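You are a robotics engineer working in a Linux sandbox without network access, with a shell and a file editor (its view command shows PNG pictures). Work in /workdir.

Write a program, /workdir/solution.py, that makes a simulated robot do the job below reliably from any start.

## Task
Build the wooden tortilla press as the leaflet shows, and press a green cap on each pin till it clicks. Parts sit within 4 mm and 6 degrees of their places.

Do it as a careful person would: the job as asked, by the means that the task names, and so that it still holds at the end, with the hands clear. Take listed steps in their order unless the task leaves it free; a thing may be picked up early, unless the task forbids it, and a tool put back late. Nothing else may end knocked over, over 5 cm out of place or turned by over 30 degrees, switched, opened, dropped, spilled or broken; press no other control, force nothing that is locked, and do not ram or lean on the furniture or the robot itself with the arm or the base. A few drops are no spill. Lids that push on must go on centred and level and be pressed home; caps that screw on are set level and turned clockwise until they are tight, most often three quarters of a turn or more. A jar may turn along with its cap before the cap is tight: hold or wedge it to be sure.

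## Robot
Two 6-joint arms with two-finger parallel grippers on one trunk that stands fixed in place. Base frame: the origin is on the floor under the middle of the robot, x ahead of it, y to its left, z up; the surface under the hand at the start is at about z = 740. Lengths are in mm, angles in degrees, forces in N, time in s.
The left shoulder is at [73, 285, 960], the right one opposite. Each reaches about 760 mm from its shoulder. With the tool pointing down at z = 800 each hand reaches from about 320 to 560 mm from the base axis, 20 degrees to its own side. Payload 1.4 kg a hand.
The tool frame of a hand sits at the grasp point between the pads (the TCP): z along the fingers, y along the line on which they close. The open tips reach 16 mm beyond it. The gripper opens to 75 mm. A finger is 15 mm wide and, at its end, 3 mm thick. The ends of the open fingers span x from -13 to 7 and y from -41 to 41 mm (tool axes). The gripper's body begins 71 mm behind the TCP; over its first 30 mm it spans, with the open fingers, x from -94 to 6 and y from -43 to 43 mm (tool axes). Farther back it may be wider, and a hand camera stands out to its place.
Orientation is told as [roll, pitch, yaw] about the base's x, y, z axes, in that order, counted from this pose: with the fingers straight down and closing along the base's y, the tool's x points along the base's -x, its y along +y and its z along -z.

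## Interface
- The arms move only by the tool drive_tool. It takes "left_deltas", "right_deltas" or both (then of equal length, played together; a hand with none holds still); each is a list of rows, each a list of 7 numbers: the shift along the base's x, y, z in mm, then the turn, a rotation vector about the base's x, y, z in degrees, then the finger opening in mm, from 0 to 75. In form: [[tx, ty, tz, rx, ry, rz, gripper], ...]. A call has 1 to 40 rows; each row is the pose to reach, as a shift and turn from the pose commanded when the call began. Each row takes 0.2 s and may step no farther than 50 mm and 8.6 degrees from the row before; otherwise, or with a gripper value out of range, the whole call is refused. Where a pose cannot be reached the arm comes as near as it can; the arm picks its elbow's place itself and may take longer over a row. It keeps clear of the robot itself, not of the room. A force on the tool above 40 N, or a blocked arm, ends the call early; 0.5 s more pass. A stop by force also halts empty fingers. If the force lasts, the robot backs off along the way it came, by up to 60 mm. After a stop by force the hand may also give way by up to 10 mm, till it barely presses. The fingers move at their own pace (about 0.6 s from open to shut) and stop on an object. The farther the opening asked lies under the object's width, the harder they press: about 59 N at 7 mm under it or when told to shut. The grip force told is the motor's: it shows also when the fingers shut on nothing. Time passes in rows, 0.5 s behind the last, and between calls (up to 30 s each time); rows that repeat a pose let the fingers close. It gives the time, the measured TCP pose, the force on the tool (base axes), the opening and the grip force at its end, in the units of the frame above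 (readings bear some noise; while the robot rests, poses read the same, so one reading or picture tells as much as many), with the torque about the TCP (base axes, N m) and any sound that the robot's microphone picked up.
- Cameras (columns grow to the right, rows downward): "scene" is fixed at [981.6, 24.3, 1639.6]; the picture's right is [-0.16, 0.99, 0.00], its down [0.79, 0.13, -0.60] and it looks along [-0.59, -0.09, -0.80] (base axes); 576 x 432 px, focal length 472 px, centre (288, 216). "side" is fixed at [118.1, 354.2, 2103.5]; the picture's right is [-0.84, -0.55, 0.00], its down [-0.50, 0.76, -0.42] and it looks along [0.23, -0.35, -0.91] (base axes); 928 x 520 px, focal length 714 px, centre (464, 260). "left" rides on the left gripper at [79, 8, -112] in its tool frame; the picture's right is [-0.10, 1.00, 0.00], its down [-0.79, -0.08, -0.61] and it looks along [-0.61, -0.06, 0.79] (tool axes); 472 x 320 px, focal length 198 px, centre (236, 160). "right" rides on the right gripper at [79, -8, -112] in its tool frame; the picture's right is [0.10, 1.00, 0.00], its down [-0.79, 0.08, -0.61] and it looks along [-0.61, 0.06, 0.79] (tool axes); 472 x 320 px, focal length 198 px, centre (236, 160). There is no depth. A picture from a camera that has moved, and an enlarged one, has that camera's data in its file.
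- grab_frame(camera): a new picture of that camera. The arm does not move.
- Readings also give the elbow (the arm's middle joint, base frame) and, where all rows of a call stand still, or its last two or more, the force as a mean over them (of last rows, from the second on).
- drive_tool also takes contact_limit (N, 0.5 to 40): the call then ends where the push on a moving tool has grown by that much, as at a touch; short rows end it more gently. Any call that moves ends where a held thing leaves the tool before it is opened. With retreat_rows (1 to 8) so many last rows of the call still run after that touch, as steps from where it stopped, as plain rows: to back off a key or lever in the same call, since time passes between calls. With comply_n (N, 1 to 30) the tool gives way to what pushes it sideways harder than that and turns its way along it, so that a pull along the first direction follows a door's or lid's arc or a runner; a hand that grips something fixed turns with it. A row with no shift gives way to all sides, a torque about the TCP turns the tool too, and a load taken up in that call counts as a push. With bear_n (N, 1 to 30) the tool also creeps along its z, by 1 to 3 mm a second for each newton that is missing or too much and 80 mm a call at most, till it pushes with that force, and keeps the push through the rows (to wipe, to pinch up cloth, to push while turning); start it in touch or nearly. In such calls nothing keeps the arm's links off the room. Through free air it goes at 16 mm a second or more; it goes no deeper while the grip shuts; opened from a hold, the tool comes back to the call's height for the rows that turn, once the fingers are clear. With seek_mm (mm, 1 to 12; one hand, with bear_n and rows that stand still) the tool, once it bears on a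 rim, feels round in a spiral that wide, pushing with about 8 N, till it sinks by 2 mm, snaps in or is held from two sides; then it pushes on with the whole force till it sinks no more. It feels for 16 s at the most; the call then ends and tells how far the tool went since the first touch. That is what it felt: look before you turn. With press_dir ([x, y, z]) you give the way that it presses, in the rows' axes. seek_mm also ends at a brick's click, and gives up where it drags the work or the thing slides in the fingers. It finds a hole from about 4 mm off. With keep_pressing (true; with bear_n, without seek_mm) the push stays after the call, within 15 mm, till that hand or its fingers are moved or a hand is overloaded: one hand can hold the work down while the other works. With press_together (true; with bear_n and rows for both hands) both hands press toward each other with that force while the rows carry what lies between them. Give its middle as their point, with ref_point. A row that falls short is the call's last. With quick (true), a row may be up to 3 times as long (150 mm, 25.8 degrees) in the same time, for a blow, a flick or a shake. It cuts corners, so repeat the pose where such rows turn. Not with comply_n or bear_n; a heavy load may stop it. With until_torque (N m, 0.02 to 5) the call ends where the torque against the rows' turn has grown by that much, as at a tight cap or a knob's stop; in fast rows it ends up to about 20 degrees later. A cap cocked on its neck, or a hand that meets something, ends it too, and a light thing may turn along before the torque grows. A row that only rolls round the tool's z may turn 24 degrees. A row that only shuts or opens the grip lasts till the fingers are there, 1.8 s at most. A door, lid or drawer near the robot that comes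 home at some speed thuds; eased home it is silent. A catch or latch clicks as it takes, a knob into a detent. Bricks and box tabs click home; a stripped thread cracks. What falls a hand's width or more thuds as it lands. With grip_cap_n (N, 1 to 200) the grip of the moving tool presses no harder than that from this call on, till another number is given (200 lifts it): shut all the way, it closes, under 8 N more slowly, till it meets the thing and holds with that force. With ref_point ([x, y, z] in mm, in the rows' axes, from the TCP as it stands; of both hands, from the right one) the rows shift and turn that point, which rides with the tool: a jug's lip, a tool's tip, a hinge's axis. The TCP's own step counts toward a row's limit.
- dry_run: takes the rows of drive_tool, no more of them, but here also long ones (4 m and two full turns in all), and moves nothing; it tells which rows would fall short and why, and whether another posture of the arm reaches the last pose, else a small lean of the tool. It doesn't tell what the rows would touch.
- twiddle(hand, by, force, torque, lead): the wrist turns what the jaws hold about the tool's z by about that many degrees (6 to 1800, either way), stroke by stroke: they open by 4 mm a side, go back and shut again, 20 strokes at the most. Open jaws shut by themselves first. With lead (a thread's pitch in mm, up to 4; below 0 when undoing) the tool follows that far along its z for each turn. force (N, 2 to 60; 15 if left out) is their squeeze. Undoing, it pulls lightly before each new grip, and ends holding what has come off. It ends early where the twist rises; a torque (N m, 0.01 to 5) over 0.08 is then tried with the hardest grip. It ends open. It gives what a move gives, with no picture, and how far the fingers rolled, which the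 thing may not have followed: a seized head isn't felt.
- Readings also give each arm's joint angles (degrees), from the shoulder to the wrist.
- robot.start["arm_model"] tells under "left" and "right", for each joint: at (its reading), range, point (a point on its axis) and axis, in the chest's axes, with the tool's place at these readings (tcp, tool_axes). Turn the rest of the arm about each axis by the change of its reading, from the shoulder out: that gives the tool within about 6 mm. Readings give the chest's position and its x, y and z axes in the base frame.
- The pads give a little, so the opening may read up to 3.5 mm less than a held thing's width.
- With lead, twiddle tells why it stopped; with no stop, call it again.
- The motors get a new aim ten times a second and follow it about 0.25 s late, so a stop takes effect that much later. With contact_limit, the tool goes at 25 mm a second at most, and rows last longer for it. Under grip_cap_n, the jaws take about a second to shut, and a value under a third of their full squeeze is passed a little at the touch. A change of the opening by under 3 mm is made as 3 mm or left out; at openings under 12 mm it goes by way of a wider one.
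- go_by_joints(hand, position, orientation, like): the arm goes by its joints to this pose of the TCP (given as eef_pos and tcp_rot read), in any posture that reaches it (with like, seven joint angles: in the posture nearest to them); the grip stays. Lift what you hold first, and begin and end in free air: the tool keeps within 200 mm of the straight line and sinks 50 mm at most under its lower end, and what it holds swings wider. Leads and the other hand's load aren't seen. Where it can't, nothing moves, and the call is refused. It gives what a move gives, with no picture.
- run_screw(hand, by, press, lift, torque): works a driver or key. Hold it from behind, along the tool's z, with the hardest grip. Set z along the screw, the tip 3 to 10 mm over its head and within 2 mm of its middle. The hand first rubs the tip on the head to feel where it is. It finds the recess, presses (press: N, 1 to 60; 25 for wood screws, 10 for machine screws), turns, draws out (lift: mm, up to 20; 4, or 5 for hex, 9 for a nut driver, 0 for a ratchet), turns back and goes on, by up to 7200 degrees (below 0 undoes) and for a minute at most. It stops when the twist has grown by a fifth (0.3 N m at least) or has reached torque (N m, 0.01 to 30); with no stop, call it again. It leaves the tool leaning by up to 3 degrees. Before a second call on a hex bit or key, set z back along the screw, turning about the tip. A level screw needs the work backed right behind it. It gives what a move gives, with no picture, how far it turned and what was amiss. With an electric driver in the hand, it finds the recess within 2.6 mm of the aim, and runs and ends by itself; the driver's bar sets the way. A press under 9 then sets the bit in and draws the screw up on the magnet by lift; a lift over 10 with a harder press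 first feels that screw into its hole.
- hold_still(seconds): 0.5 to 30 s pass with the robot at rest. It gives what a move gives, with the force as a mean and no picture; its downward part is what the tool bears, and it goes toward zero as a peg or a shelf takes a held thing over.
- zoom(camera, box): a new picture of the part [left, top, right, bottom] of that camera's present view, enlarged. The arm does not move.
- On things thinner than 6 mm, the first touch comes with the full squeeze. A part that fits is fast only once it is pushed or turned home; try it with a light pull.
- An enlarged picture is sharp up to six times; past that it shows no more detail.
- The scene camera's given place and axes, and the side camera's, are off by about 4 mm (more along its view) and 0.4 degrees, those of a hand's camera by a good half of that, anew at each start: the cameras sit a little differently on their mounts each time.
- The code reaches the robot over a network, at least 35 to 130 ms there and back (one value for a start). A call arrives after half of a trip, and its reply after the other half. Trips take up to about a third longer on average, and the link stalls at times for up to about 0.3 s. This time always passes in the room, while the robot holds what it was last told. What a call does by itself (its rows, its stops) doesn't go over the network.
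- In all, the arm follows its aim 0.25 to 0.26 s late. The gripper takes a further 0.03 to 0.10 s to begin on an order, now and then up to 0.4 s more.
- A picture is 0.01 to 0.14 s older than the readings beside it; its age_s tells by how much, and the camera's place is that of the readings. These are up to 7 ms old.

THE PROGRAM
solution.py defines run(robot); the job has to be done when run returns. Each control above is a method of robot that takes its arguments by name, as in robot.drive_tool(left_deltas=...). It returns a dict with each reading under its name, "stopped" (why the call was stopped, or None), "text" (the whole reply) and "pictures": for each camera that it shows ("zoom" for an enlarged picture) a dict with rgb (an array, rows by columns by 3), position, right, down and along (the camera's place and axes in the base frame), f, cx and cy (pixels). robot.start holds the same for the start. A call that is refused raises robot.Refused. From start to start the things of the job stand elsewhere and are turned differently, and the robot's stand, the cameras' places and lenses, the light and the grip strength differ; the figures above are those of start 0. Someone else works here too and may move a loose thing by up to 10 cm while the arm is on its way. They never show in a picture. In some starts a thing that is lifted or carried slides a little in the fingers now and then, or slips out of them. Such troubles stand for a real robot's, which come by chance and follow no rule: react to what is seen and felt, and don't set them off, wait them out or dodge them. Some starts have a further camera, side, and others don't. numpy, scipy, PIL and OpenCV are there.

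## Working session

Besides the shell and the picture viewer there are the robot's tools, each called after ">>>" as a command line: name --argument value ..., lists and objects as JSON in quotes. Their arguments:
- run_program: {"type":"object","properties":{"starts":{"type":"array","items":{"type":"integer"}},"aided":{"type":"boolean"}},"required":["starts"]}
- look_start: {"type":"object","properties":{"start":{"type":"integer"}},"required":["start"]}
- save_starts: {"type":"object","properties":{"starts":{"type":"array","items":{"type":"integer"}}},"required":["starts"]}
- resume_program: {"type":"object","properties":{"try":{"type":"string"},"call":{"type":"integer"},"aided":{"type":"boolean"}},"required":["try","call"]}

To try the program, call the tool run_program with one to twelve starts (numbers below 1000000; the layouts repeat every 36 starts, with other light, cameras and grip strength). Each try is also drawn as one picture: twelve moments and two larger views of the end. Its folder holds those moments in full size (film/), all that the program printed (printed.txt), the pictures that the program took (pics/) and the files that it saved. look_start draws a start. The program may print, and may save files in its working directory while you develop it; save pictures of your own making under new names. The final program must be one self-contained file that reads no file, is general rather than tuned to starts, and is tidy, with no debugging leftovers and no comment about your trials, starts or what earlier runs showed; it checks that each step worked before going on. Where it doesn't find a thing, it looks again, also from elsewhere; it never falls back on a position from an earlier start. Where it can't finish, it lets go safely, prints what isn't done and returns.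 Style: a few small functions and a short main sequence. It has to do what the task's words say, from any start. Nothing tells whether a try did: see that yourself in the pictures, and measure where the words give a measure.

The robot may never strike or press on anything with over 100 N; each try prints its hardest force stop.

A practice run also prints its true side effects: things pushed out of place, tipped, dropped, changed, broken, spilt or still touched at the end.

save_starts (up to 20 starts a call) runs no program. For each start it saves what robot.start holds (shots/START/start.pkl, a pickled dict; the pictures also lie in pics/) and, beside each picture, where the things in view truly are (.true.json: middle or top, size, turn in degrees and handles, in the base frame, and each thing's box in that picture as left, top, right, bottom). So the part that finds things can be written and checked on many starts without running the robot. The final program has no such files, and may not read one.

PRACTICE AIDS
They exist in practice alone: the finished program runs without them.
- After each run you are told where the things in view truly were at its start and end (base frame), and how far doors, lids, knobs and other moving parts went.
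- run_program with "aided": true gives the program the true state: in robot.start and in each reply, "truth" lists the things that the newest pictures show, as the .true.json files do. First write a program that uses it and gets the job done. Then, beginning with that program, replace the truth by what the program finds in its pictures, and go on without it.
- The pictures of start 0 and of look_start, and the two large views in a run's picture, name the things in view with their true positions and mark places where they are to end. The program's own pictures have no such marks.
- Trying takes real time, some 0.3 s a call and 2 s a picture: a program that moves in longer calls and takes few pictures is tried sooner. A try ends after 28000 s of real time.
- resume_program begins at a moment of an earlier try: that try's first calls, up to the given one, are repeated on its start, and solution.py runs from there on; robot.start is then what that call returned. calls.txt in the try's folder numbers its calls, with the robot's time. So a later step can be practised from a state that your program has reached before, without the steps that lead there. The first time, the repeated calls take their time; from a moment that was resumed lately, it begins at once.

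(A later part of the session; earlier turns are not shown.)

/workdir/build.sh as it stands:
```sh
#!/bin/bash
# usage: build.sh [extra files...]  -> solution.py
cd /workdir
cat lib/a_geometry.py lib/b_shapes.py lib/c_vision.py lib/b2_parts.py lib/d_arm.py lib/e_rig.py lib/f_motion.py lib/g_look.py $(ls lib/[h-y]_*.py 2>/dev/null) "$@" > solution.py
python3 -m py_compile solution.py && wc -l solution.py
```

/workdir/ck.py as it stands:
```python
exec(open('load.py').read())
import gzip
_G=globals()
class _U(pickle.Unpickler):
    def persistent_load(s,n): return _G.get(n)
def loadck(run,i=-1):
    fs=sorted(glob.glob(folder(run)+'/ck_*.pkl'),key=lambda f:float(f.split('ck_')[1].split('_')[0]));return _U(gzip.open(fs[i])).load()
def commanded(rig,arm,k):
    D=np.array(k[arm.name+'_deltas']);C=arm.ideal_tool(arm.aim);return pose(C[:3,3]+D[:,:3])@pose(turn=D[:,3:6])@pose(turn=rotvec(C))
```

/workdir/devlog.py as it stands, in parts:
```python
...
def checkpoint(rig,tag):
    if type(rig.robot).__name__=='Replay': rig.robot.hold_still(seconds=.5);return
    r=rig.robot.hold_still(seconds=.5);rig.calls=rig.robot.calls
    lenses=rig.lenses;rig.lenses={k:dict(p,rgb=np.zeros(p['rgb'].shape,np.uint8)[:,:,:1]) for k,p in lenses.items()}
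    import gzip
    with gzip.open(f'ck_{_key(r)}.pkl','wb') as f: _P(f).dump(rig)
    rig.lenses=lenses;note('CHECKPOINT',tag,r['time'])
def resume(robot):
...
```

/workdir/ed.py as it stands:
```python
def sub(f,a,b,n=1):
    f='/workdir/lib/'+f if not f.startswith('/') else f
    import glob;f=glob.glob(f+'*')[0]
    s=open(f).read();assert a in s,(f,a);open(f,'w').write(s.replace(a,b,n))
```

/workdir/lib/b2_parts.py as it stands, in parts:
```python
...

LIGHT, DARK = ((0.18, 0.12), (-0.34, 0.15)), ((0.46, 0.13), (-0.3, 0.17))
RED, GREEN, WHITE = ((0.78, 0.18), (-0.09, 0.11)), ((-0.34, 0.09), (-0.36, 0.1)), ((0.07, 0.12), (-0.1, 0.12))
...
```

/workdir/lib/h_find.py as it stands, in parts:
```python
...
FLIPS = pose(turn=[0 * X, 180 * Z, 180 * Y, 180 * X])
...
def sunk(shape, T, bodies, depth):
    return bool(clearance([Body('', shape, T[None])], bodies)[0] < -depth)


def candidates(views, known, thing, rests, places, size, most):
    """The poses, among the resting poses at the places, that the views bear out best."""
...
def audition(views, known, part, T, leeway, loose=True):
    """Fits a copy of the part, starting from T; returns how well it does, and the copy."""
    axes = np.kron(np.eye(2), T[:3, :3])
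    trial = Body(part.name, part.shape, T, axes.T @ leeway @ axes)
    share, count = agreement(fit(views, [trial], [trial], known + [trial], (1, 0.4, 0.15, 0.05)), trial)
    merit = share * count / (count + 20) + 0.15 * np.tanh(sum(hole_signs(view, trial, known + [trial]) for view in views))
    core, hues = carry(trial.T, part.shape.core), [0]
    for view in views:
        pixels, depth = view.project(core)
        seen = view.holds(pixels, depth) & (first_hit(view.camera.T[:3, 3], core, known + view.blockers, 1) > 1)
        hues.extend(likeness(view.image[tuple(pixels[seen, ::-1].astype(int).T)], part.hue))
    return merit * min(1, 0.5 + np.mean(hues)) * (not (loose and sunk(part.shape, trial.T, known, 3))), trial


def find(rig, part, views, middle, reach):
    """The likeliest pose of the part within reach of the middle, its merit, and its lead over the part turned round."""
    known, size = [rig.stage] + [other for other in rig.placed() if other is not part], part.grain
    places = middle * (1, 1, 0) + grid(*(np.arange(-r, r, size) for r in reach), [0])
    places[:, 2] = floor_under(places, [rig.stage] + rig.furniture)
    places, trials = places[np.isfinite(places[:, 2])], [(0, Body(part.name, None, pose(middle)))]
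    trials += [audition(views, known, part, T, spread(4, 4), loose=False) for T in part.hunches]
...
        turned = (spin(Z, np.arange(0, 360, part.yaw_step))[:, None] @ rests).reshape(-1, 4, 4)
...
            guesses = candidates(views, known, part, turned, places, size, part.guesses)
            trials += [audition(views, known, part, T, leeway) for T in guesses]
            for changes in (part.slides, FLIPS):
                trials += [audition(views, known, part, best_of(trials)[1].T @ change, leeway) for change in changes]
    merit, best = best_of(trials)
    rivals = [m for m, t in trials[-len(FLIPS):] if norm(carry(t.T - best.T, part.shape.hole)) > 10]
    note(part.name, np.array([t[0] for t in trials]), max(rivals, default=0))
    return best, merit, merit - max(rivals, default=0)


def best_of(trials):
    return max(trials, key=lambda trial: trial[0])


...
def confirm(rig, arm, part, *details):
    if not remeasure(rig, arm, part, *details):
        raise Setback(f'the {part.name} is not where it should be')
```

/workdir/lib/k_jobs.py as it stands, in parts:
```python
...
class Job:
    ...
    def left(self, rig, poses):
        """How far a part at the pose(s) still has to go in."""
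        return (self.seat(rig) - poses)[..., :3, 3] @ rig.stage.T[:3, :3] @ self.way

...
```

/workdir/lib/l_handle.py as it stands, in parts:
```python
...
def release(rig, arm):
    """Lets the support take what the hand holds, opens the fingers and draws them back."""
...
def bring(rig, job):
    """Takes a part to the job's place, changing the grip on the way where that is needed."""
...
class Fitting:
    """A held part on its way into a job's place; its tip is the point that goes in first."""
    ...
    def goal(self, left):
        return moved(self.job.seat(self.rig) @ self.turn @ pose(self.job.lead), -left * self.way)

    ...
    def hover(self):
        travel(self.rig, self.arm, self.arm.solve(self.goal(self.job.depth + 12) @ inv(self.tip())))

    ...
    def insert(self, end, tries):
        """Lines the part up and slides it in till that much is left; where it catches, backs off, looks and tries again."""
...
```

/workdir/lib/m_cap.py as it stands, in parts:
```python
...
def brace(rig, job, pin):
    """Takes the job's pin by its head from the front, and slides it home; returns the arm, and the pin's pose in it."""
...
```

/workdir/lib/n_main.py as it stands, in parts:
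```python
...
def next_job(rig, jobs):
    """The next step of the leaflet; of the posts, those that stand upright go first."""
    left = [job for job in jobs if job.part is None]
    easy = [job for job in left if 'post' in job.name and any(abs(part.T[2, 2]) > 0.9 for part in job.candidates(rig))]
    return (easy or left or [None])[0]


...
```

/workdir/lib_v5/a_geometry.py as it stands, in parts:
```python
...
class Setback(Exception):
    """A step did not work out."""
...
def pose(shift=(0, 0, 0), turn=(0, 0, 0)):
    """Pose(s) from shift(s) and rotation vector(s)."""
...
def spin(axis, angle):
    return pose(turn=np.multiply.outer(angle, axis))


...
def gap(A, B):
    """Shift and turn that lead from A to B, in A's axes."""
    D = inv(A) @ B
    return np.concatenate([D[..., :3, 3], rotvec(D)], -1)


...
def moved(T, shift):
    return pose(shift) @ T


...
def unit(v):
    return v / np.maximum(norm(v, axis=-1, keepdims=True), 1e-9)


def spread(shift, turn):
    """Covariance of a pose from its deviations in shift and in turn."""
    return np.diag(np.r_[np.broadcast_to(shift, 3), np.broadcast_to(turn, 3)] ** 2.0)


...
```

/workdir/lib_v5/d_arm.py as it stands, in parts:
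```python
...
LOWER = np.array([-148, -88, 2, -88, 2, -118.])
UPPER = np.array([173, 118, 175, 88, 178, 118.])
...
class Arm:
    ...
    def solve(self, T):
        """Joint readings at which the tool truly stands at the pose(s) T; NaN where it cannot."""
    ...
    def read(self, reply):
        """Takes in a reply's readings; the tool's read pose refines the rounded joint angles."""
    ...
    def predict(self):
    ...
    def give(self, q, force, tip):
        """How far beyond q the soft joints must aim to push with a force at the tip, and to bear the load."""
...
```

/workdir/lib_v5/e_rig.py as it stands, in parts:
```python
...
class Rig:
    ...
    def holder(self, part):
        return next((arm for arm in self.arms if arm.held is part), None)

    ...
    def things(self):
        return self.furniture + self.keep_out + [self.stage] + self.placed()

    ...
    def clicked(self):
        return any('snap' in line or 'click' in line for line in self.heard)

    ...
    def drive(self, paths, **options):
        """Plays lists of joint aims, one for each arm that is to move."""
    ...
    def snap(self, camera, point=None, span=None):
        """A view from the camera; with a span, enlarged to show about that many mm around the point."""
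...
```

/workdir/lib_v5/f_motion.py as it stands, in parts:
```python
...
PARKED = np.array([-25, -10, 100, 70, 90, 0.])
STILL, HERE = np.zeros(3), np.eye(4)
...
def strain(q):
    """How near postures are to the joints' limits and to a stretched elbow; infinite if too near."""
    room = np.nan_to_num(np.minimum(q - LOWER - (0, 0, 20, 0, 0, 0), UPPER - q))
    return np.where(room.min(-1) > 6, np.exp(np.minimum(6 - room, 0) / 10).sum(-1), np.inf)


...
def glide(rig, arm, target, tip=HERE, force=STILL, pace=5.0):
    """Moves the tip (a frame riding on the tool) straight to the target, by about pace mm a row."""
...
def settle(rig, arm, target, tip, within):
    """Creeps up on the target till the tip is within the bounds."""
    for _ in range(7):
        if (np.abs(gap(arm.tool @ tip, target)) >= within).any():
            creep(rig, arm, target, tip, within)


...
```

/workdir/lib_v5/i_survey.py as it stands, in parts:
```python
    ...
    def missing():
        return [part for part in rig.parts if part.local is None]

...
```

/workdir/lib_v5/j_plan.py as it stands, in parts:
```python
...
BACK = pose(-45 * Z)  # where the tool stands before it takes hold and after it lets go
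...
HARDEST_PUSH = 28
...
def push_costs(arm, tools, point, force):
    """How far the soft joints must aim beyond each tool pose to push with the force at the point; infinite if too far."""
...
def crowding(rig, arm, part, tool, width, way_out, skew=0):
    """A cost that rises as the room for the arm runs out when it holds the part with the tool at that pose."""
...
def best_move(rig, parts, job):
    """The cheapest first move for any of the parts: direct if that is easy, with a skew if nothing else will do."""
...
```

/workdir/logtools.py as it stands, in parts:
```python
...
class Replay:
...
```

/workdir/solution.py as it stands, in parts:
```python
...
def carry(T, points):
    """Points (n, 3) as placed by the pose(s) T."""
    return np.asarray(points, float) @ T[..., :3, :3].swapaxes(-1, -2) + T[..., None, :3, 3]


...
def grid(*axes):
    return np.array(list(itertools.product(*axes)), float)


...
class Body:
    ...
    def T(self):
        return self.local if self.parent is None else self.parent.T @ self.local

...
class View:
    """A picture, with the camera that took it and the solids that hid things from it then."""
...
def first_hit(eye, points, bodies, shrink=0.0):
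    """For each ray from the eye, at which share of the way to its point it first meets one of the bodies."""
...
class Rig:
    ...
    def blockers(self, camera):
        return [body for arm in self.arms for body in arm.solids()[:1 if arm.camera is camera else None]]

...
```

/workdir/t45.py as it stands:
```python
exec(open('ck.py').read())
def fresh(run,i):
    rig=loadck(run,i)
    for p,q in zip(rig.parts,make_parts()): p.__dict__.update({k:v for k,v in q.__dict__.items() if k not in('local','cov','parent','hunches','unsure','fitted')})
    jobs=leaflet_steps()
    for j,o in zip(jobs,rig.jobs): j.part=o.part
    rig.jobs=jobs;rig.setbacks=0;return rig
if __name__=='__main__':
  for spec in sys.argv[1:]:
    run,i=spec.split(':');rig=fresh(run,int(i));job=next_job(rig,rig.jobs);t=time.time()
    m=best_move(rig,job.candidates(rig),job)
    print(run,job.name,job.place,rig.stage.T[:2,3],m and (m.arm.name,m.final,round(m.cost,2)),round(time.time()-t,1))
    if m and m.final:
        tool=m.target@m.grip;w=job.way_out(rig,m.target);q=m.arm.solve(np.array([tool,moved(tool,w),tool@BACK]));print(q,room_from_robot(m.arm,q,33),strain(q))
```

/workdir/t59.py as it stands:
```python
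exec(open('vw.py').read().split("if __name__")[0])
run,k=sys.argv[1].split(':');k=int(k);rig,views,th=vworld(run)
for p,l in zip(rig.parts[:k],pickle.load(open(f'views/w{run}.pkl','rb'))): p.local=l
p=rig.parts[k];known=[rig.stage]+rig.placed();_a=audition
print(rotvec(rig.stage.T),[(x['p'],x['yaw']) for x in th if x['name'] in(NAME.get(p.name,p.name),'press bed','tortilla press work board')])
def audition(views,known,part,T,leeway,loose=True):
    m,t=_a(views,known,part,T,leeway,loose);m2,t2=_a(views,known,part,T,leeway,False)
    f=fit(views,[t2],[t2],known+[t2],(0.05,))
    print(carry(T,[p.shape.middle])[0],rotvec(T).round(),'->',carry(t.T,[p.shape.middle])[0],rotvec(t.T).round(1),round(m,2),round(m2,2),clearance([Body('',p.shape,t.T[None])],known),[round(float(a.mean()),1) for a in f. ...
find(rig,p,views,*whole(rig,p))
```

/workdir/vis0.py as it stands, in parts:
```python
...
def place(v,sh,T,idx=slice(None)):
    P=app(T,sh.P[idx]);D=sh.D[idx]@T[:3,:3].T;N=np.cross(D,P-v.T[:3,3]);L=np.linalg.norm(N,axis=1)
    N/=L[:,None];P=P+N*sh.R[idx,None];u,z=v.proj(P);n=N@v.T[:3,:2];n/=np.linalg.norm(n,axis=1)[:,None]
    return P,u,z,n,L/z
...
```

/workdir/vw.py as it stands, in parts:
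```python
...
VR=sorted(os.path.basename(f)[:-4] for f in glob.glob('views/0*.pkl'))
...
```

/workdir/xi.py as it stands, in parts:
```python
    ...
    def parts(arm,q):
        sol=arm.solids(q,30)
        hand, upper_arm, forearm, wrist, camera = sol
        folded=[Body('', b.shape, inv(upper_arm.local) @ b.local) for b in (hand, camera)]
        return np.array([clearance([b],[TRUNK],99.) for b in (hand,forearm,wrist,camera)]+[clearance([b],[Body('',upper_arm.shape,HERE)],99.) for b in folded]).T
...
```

```bash
cd /workdir && python3 - <<'E'
from ed import sub
sub('b2',"((0.46, 0.13), (-0.3, 0.17))","((0.42, 0.16), (-0.25, 0.2))")
sub('h_f',"sunk(part.shape, trial.T, known, 3)","sunk(part.shape, moved(trial.T, 3 * Z), known, 3)")
sub('h_f',"""            for changes in (part.slides, FLIPS):
                trials += [audition(views, known, part, best_of(trials)[1].T @ change, leeway) for change in changes]
""","""            for changes, leaders in ((FLIPS[2:3], 6), (part.slides, 1), (FLIPS, 1)):
                starts = [trial.T for _, trial in sorted(trials, key=lambda trial: -trial[0])[:leaders]]
                trials += [audition(views, known, part, T @ change, leeway) for T in starts for change in changes]
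""")
E
python3 - <<'E'
import re
s=open('/workdir/lib/h_find.py').read()
print(s[s.index('def find('):s.index('def best_of')])
E
```

```text
def find(rig, part, views, middle, reach):
    """The likeliest pose of the part within reach of the middle, its merit, and its lead over the part turned round."""
    known, size = [rig.stage] + [other for other in rig.placed() if other is not part], part.grain
    places = middle * (1, 1, 0) + grid(*(np.arange(-r, r, size) for r in reach), [0])
    places[:, 2] = floor_under(places, [rig.stage] + rig.furniture)
    places, trials = places[np.isfinite(places[:, 2])], [(0, Body(part.name, None, pose(middle)))]
    trials += [audition(views, known, part, T, spread(4, 4), loose=False) for T in part.hunches]
    for rests, leeway in ((part.rests, spread((size, size, 1), (1, 1, 8))), (part.leans, spread(6, 8))):
        turned = (spin(Z, np.arange(0, 360, part.yaw_step))[:, None] @ rests).reshape(-1, 4, 4)
        if len(places) and (rests is part.rests or best_of(trials)[0] < CERTAIN):
            guesses = candidates(views, known, part, turned, places, size, part.guesses)
            trials += [audition(views, known, part, T, leeway) for T in guesses]
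            for changes, leaders in ((FLIPS[2:3], 6), (part.slides, 1), (FLIPS, 1)):
                starts = [trial.T for _, trial in sorted(trials, key=lambda trial: -trial[0])[:leaders]]
                trials += [audition(views, known, part, T @ change, leeway) for T in starts for change in changes]
    merit, best = best_of(trials)
    rivals = [m for m, t in trials[-len(FLIPS):] if norm(carry(t.T - best.T, part.shape.hole)) > 10]
    note(part.name, np.array([t[0] for t in trials]), max(rivals, default=0))
    return best, merit, merit - max(rivals, default=0)
```

```bash
cd /workdir && python3 - <<'E'
from ed import sub
sub('h_f',"((FLIPS[2:3], 6), (part.slides, 1)","((FLIPS[1::2], 5), (part.slides, 1)")
E
export OMP_NUM_THREADS=1 OPENBLAS_NUM_THREADS=1 OPENCV_FOR_THREADS_NUM=1
python3 vw.py 031_start25 036_start61 026_start75 029_start111 029_start87 > /tmp/a.txt 2>&1 & python3 vw.py 031_start22 031_start24 036_start55 029_start73 029_start84 > /tmp/b.txt 2>&1; wait; cat /tmp/a.txt /tmp/b.txt
```

```text
start25 lea 0.85 lid 0.85 lev 0.88? pin 0.77 pin 0.76 cap 0.81 cap 0.79 tal 0.95 tal 0.82 sho 0.93 sho 0.65 BAD121 81
start61 lea 0.78 lid 0.92 lev 0.85? pin 0.77 pin 0.76 cap 0.81 cap 0.80 tal 0.88 tal 0.88 sho 0.92 sho 0.90 76
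start75 lea 0.83 lid 1.00 lev 1.02 pin 0.77 pin 0.75 cap 0.77 cap 0.73 tal 0.91 tal 0.89 sho 0.93 sho 0.79 90
start111 lea 0.85 lid 0.97 lev 0.90? pin 0.78 pin 0.77 cap 0.82 cap 0.80 tal 0.87 tal 0.98 sho 0.93 sho 0.87 83
start87 lea 0.77 lid 0.79 lev 0.88? pin 0.77 pin 0.74 cap 0.80 cap 0.78 tal 0.93 tal 0.88 sho 0.96 sho 0.90 69
start22 lea 0.85 lid 0.79 lev 0.83? pin 0.79 pin 0.74 cap 0.81 cap 0.80 tal 0.97 tal 0.85 sho 0.92 sho 0.87 70
start24 lea 0.86 lid 0.70 lev 0.87 pin 0.78 pin 0.77 cap 0.81 cap 0.81 tal 0.84 tal 0.81 sho 0.88 sho 0.80 78
start55 lea 0.83 lid 0.97 lev 0.99 pin 0.80 pin 0.79 cap 0.80 cap 0.78 tal 0.95 tal 0.94 sho 0.96 sho 0.95 77
start73 lea 0.81 lid 0.86 lev 0.92 pin 0.71 pin 0.65 cap 0.83 cap 0.82 tal 0.95 tal 0.91 sho 0.87 sho 0.77 81
start84 lea 0.67 lid 0.83 lev 0.85? pin 0.75 pin 0.75 cap 0.80 cap 0.79 tal 0.95 tal 0.90 sho 0.97 sho 0.91 73
```

```bash
cd /workdir && python3 t59.py 031_start25:10 | cut -c1-150 | awk 'NR<=1 || NR%1==0' | sort -k1,1 | awk '{print}' | python3 -c "
import sys,re
L=[l for l in sys.stdin]
rows=[]
for l in L:
    m=re.search(r'\] ([-\d.]+) ([-\d.]+) \[',l)
    if m: rows.append((float(m.group(1)),l))
    else: print(l)
for r in sorted(rows)[::-1][:14]: print(r[1].rstrip())
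print(len(rows))"; python3 t56.py 031_start25:10
```

```text
[0.   0.   0.04] [(array([ 461.  , -189.49,  789.  ]), -104.0), (array([ 540.  , -102.49,  789.  ]), 2.0), (array([382.  , 105.51, 753.  ]), -90.0), (

[438.79 -41.54 765.95] [-69. -69.  70.] -> [438.82 -41.5  763.88] [-66.9 -67.3  71.2] 0.65 0.65 [-4.69] []
[438.79 -41.54 765.95] [ 69. -69. -69.] -> [438.88 -41.48 763.78] [ 67.2 -66.8 -70.1] 0.64 0.64 [-4.76] []
[434.88 -41.64 767.24] [-70. -70.  69.] -> [438.79 -41.54 765.95] [-69.  -69.2  69.6] 0.64 0.64 [-1.98] []
[443.04 -48.49 767.85] [-71. -66.  66.] -> [442.34 -41.59 767.4 ] [-70.1 -70.4  69. ] 0.63 0.63 [-1.26] [0.7]
[442.34 -41.59 767.4 ] [68. 69. 70.] -> [443.4  -41.39 766.78] [69.4 69.4 70.2] 0.63 0.63 [-1.16] []
[442.34 -41.59 767.4 ] [ 70. -70. -68.] -> [442.42 -41.55 766.67] [ 70.2 -69.9 -68.5] 0.63 0.63 [-1.9] [0.7]
[438.79 -41.54 765.95] [69. 70. 69.] -> [438.54 -41.28 765.3 ] [69.3 68.7 70.7] 0.63 0.63 [-2.83] []
[459.04 -48.49 767.85] [-71. -66.  66.] -> [456.96 -41.59 770.03] [-71.6 -71.2  67.6] 0.62 0.62 [-0.07] [0.7]
[456.96 -41.59 770.03] [ 71. -72. -68.] -> [457.01 -41.55 770.04] [ 71.9 -72.1 -68. ] 0.62 0.62 [-0.14] [0.7]
[438.79 -41.54 765.95] [-70.  69. -69.] -> [438.39 -41.32 765.35] [-68.8  69.2 -68.4] 0.62 0.62 [-2.63] []
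[475.04 -48.49 767.85] [-71. -66.  66.] -> [466.64 -41.3  766.93] [-69.8 -70.7  67.7] 0.6 0.6 [-2.01] []
[427.42 -41.68 767.08] [-70. -70.  69.] -> [431.59 -41.66 765.44] [-69.7 -69.9  69.8] 0.6 0.6 [-2.81] []
[456.96 -41.59 770.03] [67. 67. 70.] -> [455.66 -40.39 768.18] [71.4 67.1 73.2] 0.59 0.59 [-1.75] []
[466.64 -41.3  766.93] [69. 68. 71.] -> [465.65 -40.64 766.85] [71.1 67.5 72. ] 0.55 0.55 [-1.49] []
116
031_start25 short post [  14. -295.   37.] -104.0 0 fit 0.7 0.6 clear [-0.29] [-0.01 -0.    1.  ]
```

View /workdir/m.png

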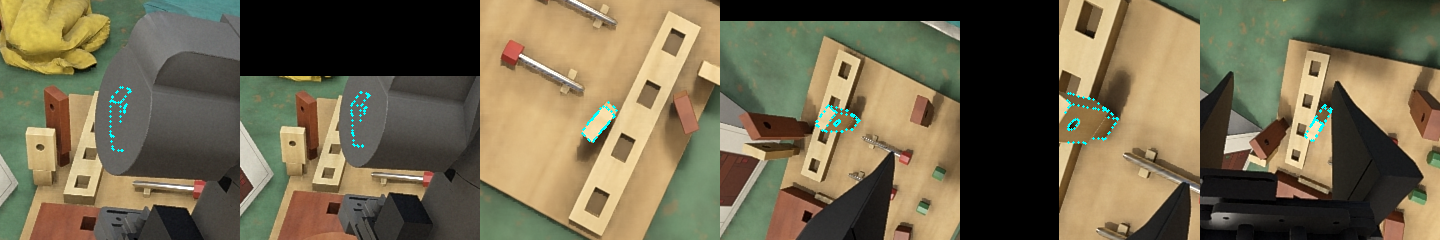

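```bash
cd /workdir && cat > t60.py <<'E'
exec(open('vw.py').read().split("if __name__")[0])
ims=[]
for run in sys.argv[1:]:
    G={};src=open(f'runs/{run}/solution.py').read().split('import pickle as _pickle')[0];exec(src,G);G['note']=note
    R=Replay(run);rig=G['Rig'](R);G['find_stage'](rig)
    for n,k,r in R.L[:R.i]:
        if n=='grab_frame':
            cam=[c for c in rig.fixed if c.name==k['camera']][0];v=View(dict(r['pictures'][k['camera']],rgb=cv2.imread(r['pictures'][k['camera']]['file'])[...,::-1].copy()),cam)
            px=grid(np.arange(0,v.size[0],3),np.arange(0,v.size[1],3));ends=carry(cam.T,np.c_[(px-v.centre)/v.f,np.ones(len(px))])
            hit=np.isfinite(first_hit(cam.T[:3,3],ends,rig.blockers(cam)));im=v.rgb.copy();im[px[hit,1],px[hit,0]]=(0,255,255)
            ims.append(cv2.resize(im,(720,500),interpolation=cv2.INTER_CUBIC))
cv2.imwrite('m.png',np.vstack([np.hstack(ims[k:k+2]) for k in range(0,len(ims),2)])[...,::-1])
E
python3 t60.py 031_start25 031_start22
```

```text
Traceback (most recent call last):
  File "/workdir/t60.py", line 10, in <module>
    hit=np.isfinite(first_hit(cam.T[:3,3],ends,rig.blockers(cam)));im=v.rgb.copy();im[px[hit,1],px[hit,0]]=(0,255,255)
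                                                                                   ~~^^^^^^^^^^^^^^^^^^^^^
IndexError: arrays used as indices must be of integer (or boolean) type
```

View /workdir/m.png

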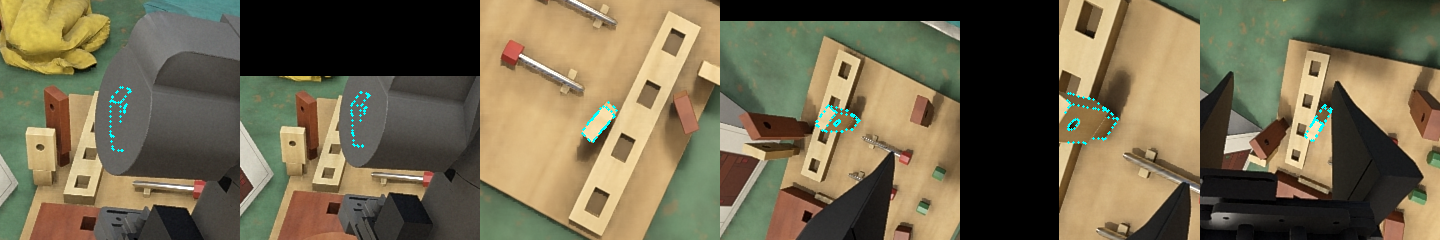

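```bash
cd /workdir && sed -i 's/np.arange(0,v.size\[1\],3));/np.arange(0,v.size[1],3)).astype(int);/' t60.py && python3 t60.py 031_start25 031_start22
```

```text
(no output)
```

View /workdir/m.png

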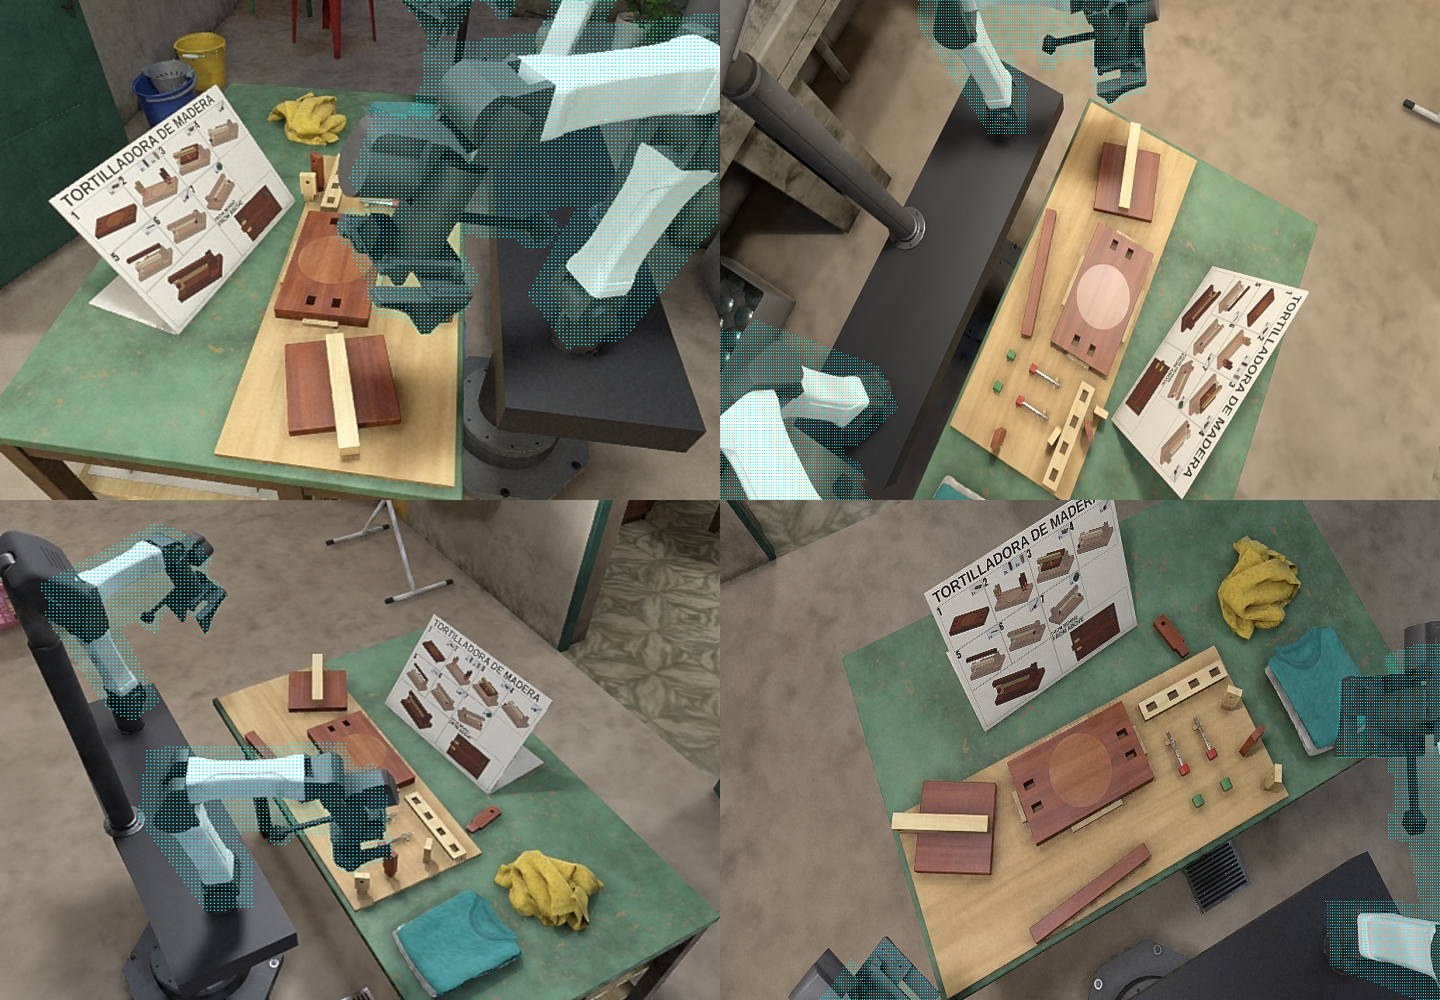

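```bash
cd /workdir && python3 - <<'E'
from ed import sub
sub('i_s',"""    if missing():
        raise Setback(f'the {missing()[0].name} is not to be found')
""","""    if lost := missing():
        rig.parts.sort(key=lambda part: part not in lost)
        for part in rig.parts:
            if not part.fitted and not rig.holder(part):
                part.local, part.hunches = None, []
        raise Setback(f'the {lost[0].name} is not to be found')
""")
E
cat > t61.py <<'E'
exec(open('vw.py').read().split("if __name__")[0])
B={}
for run in VR:
    S,V,th=pickle.load(open(f'views/{run}.pkl','rb'));B[int(run.split('start')[1])%36]=[t['centre'][:2] for t in th if t['name']=='press bed'][0]
for n in range(18):
    if n not in B: B[n]=[t['centre'][:2] for t in things(n) if t['name']=='press bed'][0]
print(sorted([(tuple(b),n) for n,b in B.items()],key=lambda x:x[0][1]))
E
python3 t61.py; tail -5 runs/036_start54/printed.txt; cat runs/036_start54/notes.txt | grep -E "SETB|CHECK|brace" | cut -c1-150 | tail -14
```

```text
[((492.0, -145.0), 24), ((542.0, -95.0), 11), ((542.0, -95.0), 3), ((542.0, -95.0), 0), ((442.0, -45.0), 6), ((492.0, -45.0), 2), ((492.0, -45.0), 8), ((492.0, -45.0), 12), ((492.0, -45.0), 14), ((492.0, -45.0), 15), ((542.0, -45.0), 20), ((542.0, 5.0), 5), ((442.0, 5.0), 10), ((542.0, 5.0), 17), ((542.0, 5.0), 22), ((442.0, 5.0), 23), ((542.0, 55.0), 7), ((492.0, 55.0), 1), ((492.0, 55.0), 19), ((442.0, 55.0), 21), ((492.0, 55.0), 16), ((442.0, 105.0), 25), ((492.0, 155.0), 4), ((492.0, 155.0), 13), ((442.0, 205.0), 9), ((442.0, 305.0), 18)]
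cap: no way to back the pin
cap: no way to back the pin
cap: the cap is not where it should be
cap: no way to back the pin
GAVE UP the cap could not be fitted
281 CHECKPOINT lid 354.6
325 CHECKPOINT pin 407.8
387 CHECKPOINT lever 473.1
431 CHECKPOINT pin 531.5
445 SETBACK no way to back the pin
473 SETBACK no way to back the pin
477 SETBACK no way to back the pin
481 SETBACK no way to back the pin
485 SETBACK no way to back the pin
489 SETBACK no way to back the pin
493 SETBACK no way to back the pin
522 SETBACK no way to back the pin
530 SETBACK the cap is not where it should be
536 SETBACK no way to back the pin
```

View /workdir/runs/036_start54/film.png

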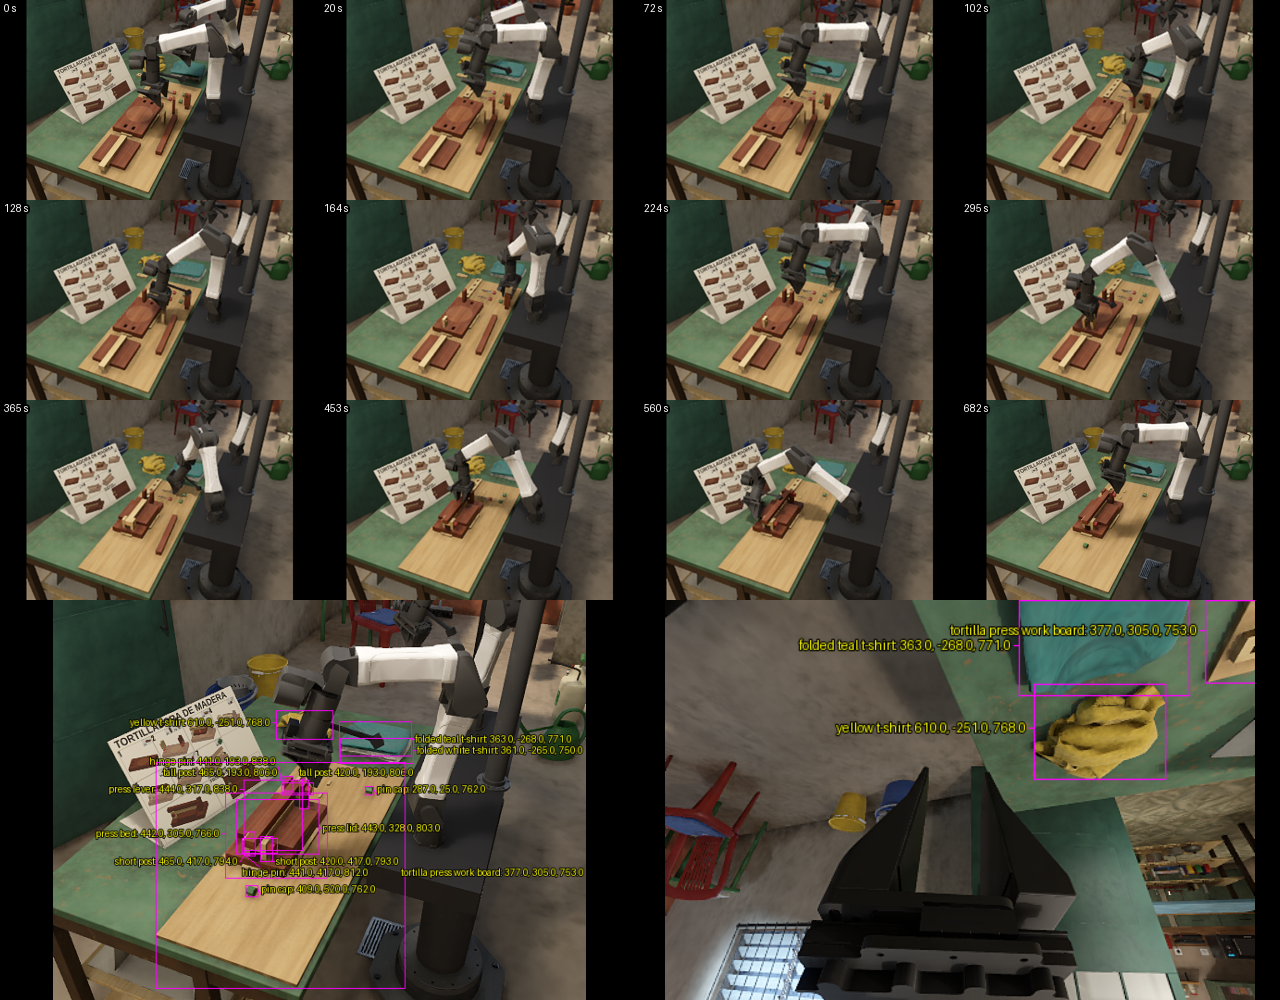

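```bash
cd /workdir && cat > t62.py <<'E'
exec(open('t45.py').read().split("if __name__")[0])
def note(*a): pass
def shifted(x,y):
    rig=fresh('036_start54',7);d=np.array([x,y,752])-rig.stage.T[:3,3]
    for b in [rig.stage]+rig.parts+rig.furniture: b.local=moved(b.local,d)
    for a in rig.arms: a.errors*=0;a.q=PARKED.copy();a.predict()
    return rig
class Stop(Exception): pass
def travel(rig,arm,q): raise Stop(arm.name[0],q)
if __name__=='__main__':
 for x in (442,492,542):
  for y in (-195,-145,-95,105,155,205,255,305):
    out=[]
    for k in (-2,-1):
        rig=shifted(x,y);job=rig.jobs[k];m=best_move(rig,job.candidates(rig),job)
        seats=job.seats(rig);cap=job.candidates(rig)[0];arm=rig.arms[int(job.place[1]<0)];tools=seats[:,None]@cap.grips
        c=push_costs(arm,tools,seats[0,:3,3],HARDEST_PUSH*job.way)+strain(arm.solve(tools))
        try: brace(rig,job.hosts[0],job.hosts[0].part)
        except Stop as s: out.append(f'plan {m and round(m.cost,1)} brace ok')
        except Setback: out.append(f'plan {m and round(m.cost,1)} BRACE NONE')
    print(x,y,out,flush=True)
E
time python3 t62.py
```

```text
442 -195 ['plan 11.6 brace ok', 'plan 8.1 brace ok']
442 -145 ['plan 11.3 brace ok', 'plan 10.7 brace ok']
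442 -95 ['plan 11.1 brace ok', 'plan 10.7 brace ok']
442 105 ['plan 10.9 brace ok', 'plan 6.8 brace ok']
442 155 ['plan 10.8 brace ok', 'plan 7.0 brace ok']
442 205 ['plan 11.0 brace ok', 'plan 7.1 brace ok']
442 255 ['plan 11.5 BRACE NONE', 'plan 7.4 brace ok']
442 305 ['plan 11.4 BRACE NONE', 'plan 7.9 brace ok']
492 -195 ['plan 11.9 brace ok', 'plan 7.5 brace ok']
492 -145 ['plan 11.6 brace ok', 'plan 6.4 brace ok']
492 -95 ['plan 11.4 brace ok', 'plan 6.3 brace ok']
492 105 ['plan 6.8 brace ok', 'plan 7.0 brace ok']
492 155 ['plan 6.8 brace ok', 'plan 7.2 brace ok']
492 205 ['plan 7.7 BRACE NONE', 'plan 7.4 brace ok']
492 255 ['plan 7.8 BRACE NONE', 'plan 7.7 brace ok']
492 305 ['plan 7.7 BRACE NONE', 'plan 8.2 brace ok']
542 -195 ['plan 12.9 brace ok', 'plan 6.7 brace ok']
542 -145 ['plan 11.8 brace ok', 'plan 6.9 brace ok']
542 -95 ['plan 11.4 brace ok', 'plan 6.6 brace ok']
542 105 ['plan 7.5 brace ok', 'plan 6.9 brace ok']
542 155 ['plan 7.3 BRACE NONE', 'plan 7.2 brace ok']
542 205 ['plan 7.2 BRACE NONE', 'plan 7.6 brace ok']
542 255 ['plan 7.1 BRACE NONE', 'plan 8.4 brace ok']
542 305 ['plan 8.3 BRACE NONE', 'plan 9.1 brace ok']
real	0m34.997s
user	0m34.137s
sys	0m1.008s
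```

```bash
cd /workdir && cat lib/a_geometry.py | sed -n 1,82p; cat t31.py; cat > t63.py <<'E'
exec(open('t62.py').read().split("if __name__")[0])
for x,y in ((442,255),(442,305),(492,205),(492,305),(542,155),(542,255)):
    rig=shifted(x,y);lid=rig.jobs[4].part;arm=rig.right
    ways=(spin(Z,np.arange(40,111,10))[:,None,None]@spin(Y,np.arange(110,161,10))[:,None]@spin(Z,np.arange(0,360,45))@pose(-16*Z)).reshape(-1,4,4)
    spot=np.array([-60,-85,12]);tools=lid.T@pose(spot)@ways;way=unit(carry(lid.T,lid.shape.hole)[0]*(1,1,0)-carry(lid.T,[spot])[0]*(1,1,0))
    costs=push_costs(arm,tools,carry(lid.T,[spot])[0],32*way)+strain(arm.solve(tools))+strain(arm.solve(tools@BACK));out=[]
    for k in np.argsort(costs)[:np.isfinite(costs).sum()]:
        c=crowding(rig,arm,lid,tools[k],0,STILL)
        if c<0.7: out.append((np.unravel_index(k,(8,6,8)),round(costs[k],1),round(c,2)))
        if len(out)>4: break
    print(x,y,np.isfinite(costs).sum(),[(tuple(map(int,a)),float(b),float(c)) for a,b,c in out])
E
python3 t63.py
```

```text
"""Builds the wooden tortilla press: posts, lid, pin, lever, pin, caps.

The cameras match the edges of known shapes, which places the parts and calibrates the arms.
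Lengths are in mm and angles in degrees; a pose is a 4x4 matrix in the base frame.
"""
import contextlib
import dataclasses
import functools
import itertools

import cv2
import numpy as np
from numpy.linalg import inv, norm
from scipy.linalg import block_diag
from scipy.spatial.transform import Rotation

X, Y, Z = np.eye(3)
RAD = np.pi / 180
RANDOM = np.random.default_rng(0)


class Setback(Exception):
    """A step did not work out."""


# ---------------------------------------------------------------- geometry

def pose(shift=(0, 0, 0), turn=(0, 0, 0)):
    """Pose(s) from shift(s) and rotation vector(s)."""
    shift, turn = np.broadcast_arrays(np.asarray(shift, float), np.asarray(turn, float))
    T = np.zeros(shift.shape[:-1] + (4, 4))
    T[..., :3, :3] = Rotation.from_rotvec(turn.reshape(-1, 3) * RAD).as_matrix().reshape(shift.shape + (3,))
    T[..., :3, 3], T[..., 3, 3] = shift, 1
    return T


def spin(axis, angle):
    return pose(turn=np.multiply.outer(angle, axis))


def rotvec(T):
    R = T[..., :3, :3]
    return Rotation.from_matrix(R.reshape(-1, 3, 3)).as_rotvec().reshape(R.shape[:-1]) / RAD


def gap(A, B):
    """Shift and turn that lead from A to B, in A's axes."""
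    D = inv(A) @ B
    return np.concatenate([D[..., :3, 3], rotvec(D)], -1)


def nudge(T, step):
    return T @ pose(step[..., :3], step[..., 3:])


def carry(T, points):
    """Points (n, 3) as placed by the pose(s) T."""
    return np.asarray(points, float) @ T[..., :3, :3].swapaxes(-1, -2) + T[..., None, :3, 3]


def moved(T, shift):
    return pose(shift) @ T


def between(A, B, count):
    """Poses on the straight way from A to B, without A."""
    return nudge(A, np.outer(np.arange(1, count + 1) / count, gap(A, B)))


def unit(v):
    return v / np.maximum(norm(v, axis=-1, keepdims=True), 1e-9)


def spread(shift, turn):
    """Covariance of a pose from its deviations in shift and in turn."""
    return np.diag(np.r_[np.broadcast_to(shift, 3), np.broadcast_to(turn, 3)] ** 2.0)


def grid(*axes):
    return np.array(list(itertools.product(*axes)), float)


exec(open('ck.py').read())
run=sys.argv[1];S,L=readlog(run);names=sys.argv[4].split(',');last=None
for i in range(int(sys.argv[2]),int(sys.argv[3]),int(sys.argv[5]) if len(sys.argv)>5 else 1):
    r=L[i-1][2]
    if isinstance(r,str) or not r.get('truth'): continue
    th=r['truth'];th=th['things'] if isinstance(th,dict) else th
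    s=' | '.join(f"{t['name'][-5:]} {t['centre']} y{t['yaw']} t{t['tilt']}" for t in th if any(n in t['name'] for n in names))
    if s!=last and s: print(i,s)
    last=s or lastTraceback (most recent call last):
  File "/workdir/t63.py", line 1, in <module>
    exec(open('t62.py').read().split("if __name__")[0])
    ~~~~^^^^^^^^^^^^^^^^^^^^^^^^^^^^^^^^^^^^^^^^^^^^^^^
  File "<string>", line 1
    exec(open('t45.py').read().split("
                                     ^
SyntaxError: unterminated string literal (detected at line 1)
```

```bash
cd /workdir && sed -i "1s/.*/exec(open('t62.py').read().rsplit('if __name__',1)[0])/" t63.py && python3 t63.py
```

```text
442 255 225 [((1, 1, 2), 4.1, 0.58), ((5, 0, 6), 4.7, 0.7), ((0, 2, 6), 4.9, 0.38), ((1, 2, 6), 5.0, 0.33), ((2, 2, 6), 5.1, 0.33)]
442 305 186 [((1, 1, 2), 4.3, 0.58), ((5, 0, 6), 4.4, 0.7), ((0, 2, 6), 4.8, 0.69), ((1, 2, 6), 4.9, 0.52), ((4, 1, 6), 4.9, 0.43)]
492 205 227 [((1, 1, 2), 3.8, 0.58), ((0, 1, 2), 4.3, 0.43), ((4, 0, 6), 4.5, 0.69), ((1, 1, 6), 4.6, 0.59), ((2, 1, 6), 4.7, 0.43)]
492 305 144 [((0, 0, 2), 4.0, 0.7), ((4, 0, 6), 4.2, 0.69), ((1, 1, 2), 4.2, 0.58), ((2, 1, 6), 4.6, 0.43), ((0, 1, 2), 4.7, 0.43)]
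542 155 208 [((1, 1, 2), 3.4, 0.58), ((0, 0, 2), 3.7, 0.7), ((0, 1, 2), 3.9, 0.43), ((0, 2, 2), 4.3, 0.44), ((1, 1, 6), 4.7, 0.43)]
542 255 141 [((0, 0, 2), 3.9, 0.7), ((1, 1, 2), 3.9, 0.58), ((1, 0, 6), 4.3, 0.62), ((0, 1, 2), 4.4, 0.43), ((0, 0, 6), 4.4, 0.63)]
```

```bash
cd /workdir && cat > xm.py <<'E'
def jam(rig, arm, lid, force):
    spot, way = pose((-60, -85, 12)), lid.T[:3, :3] @ unit(np.array([60., 197, 0]))
    ways = spot @ (spin(Z, np.arange(40, 111, 10))[:, None, None] @ spin(Y, np.arange(110, 161, 10))[:, None]
                   @ spin(Z, np.array([90, 270])) @ pose(-16 * Z)).reshape(-1, 4, 4)
    tools, tip = lid.T @ ways, pose(16 * Z)
    costs = push_costs(arm, tools, (lid.T @ spot)[:3, 3], 32 * way) + strain(arm.solve(tools)) + strain(arm.solve(tools @ BACK))
    k = next(k for k in np.argsort(costs) if crowding(rig, arm, lid, tools[k], 0, STILL) < 0.7)
    arm.grip = 0.0
    travel(rig, arm, arm.solve(tools[k] @ BACK))
    confirm(rig, arm, lid, spread(1.5, 1.5))
    tool = lid.T @ ways[k]
    glide(rig, arm, moved(tool, -3 * way))
    settle(rig, arm, moved(tool, -3 * way), HERE, [1.5] * 6)
    glide(rig, arm, moved(tool, 6 * way), tip, 3 * way, 2)
    note('touch', gap(tool, arm.tool), (arm.tool - tool)[:3, 3])
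    q = arm.solve(moved(tool, 6 * way))
    for f in (10, 20, force):
        rig.drive({arm: q + arm.give(q, np.linspace(f - 8, f, 5)[:, None] * way, tip)})
        r = rig.robot.hold_still(seconds=0.5)
        note('jam', f, (arm.tool - tool)[:3, 3], gap(tool, arm.tool)[3:], r['right_force'])
    return q, way, tip

def run(robot):
    rig = resume(robot); rig.setbacks = 0; rig.heard = []
    job = next_job(rig, rig.jobs); lid = rig.jobs[4].part
    move = bring(rig, job)
    fitting = Fitting(rig, job, move); fitting.hover(); checkpoint(rig, 'hover')
    q, way, tip = jam(rig, rig.right, lid, 30)
    pin = job.hosts[0].part
    confirm(rig, move.arm, pin, spread(3, 2))
    try:
        fitting.insert(4, 5)
        arm = fitting.arm
        for force in range(4, 33, 2):
            forces = np.interp((1, 2, 3, 4, 4, 4, 4, 3, 2, 1, 0), (0, 4), (min(force, 8), force))[:, None]
            qq = arm.solve(fitting.goal(fitting.left()) @ inv(fitting.tip()))
            rig.drive({arm: np.clip(qq + arm.give(qq, forces * fitting.way, fitting.tip()), LOWER + 3, UPPER - 3)})
            note('    push', force, gap(fitting.goal(0), arm.tool @ fitting.tip()), rig.clicked())
            if rig.clicked() or fitting.left() < -1: break
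    except Setback as e: note('SETBACK', e)
    release(rig, move.arm)
    rig.drive({rig.right: q + rig.right.give(q, np.linspace(30, 0, 6)[:, None] * way, tip)})
    glide(rig, rig.right, moved(rig.right.tool, -10 * way) @ BACK)
    rig.snap(rig.fixed[0]);rig.snap(rig.fixed[1], lid.T[:3, 3], 400)
E
./build.sh xm.py devlog.py
```

```text
1884 solution.py
```

>>> resume_program --try "036_start54" --call 431 --aided true

```text
start 54: the program ran to its end; ended at 608 s after 56 calls; force stops 0; side effects: none; picture: runs/037_start54/film.png
truly, at the start (base frame, mm): short post middle [618.0, -101.0, 747.0], turned 87.0 degrees; short post middle [310.0, 298.0, 789.0], turned 95.0 degrees; tall post middle [237.0, 136.0, 802.0], turned 178.0 degrees; tall post middle [292.0, 200.0, 802.0], turned -69.0 degrees; press lid middle [427.0, 590.0, 775.0], turned -90.0 degrees; press lever middle [261.0, 372.0, 764.0], turned 94.0 degrees; hinge pin middle [385.0, 95.0, 762.0], turned -90.0 degrees; hinge pin middle [385.0, 25.0, 762.0], turned -90.0 degrees; pin cap middle [287.0, 95.0, 762.0], turned -90.0 degrees; pin cap middle [287.0, 25.0, 762.0], turned -90.0 degrees; tortilla press work board middle [377.0, 305.0, 753.0], turned -90.0 degrees; press bed middle [442.0, 305.0, 766.0], turned -90.0 degrees; folded teal t-shirt middle [363.0, -268.0, 771.0], turned -89.0 degrees; folded white t-shirt middle [361.0, -265.0, 750.0], turned -91.0 degrees
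truly, at the end (base frame, mm): short post middle [420.0, 417.0, 793.0], turned 90.0 degrees; short post middle [464.0, 417.0, 793.0], turned 90.0 degrees; tall post middle [420.0, 193.0, 806.0], turned -90.0 degrees; tall post middle [465.0, 193.0, 806.0], turned -90.0 degrees; press lid middle [443.0, 328.0, 803.0], turned -90.0 degrees; press lever middle [443.0, 317.0, 838.0], turned -89.0 degrees; hinge pin middle [441.0, 193.0, 838.0], turned -89.0 degrees; hinge pin middle [437.0, 417.0, 812.0], turned -91.0 degrees; pin cap middle [480.0, 416.0, 812.0], turned -91.0 degrees; pin cap middle [287.0, 25.0, 762.0], turned -90.0 degrees; press bed middle [442.0, 305.0, 766.0], turned -90.0 degrees; tortilla press work board middle [377.0, 305.0, 753.0], turned -90.0 degrees; leaflet middle [734.0, 226.0, 873.0], turned -105.0 degrees; leaflet middle [668.0, 548.0, 548.0], turned 0.0 degrees; folded white t-shirt middle [361.0, -265.0, 750.0], turned -91.0 degrees; folded teal t-shirt middle [363.0, -268.0, 771.0], turned -89.0 degrees
```

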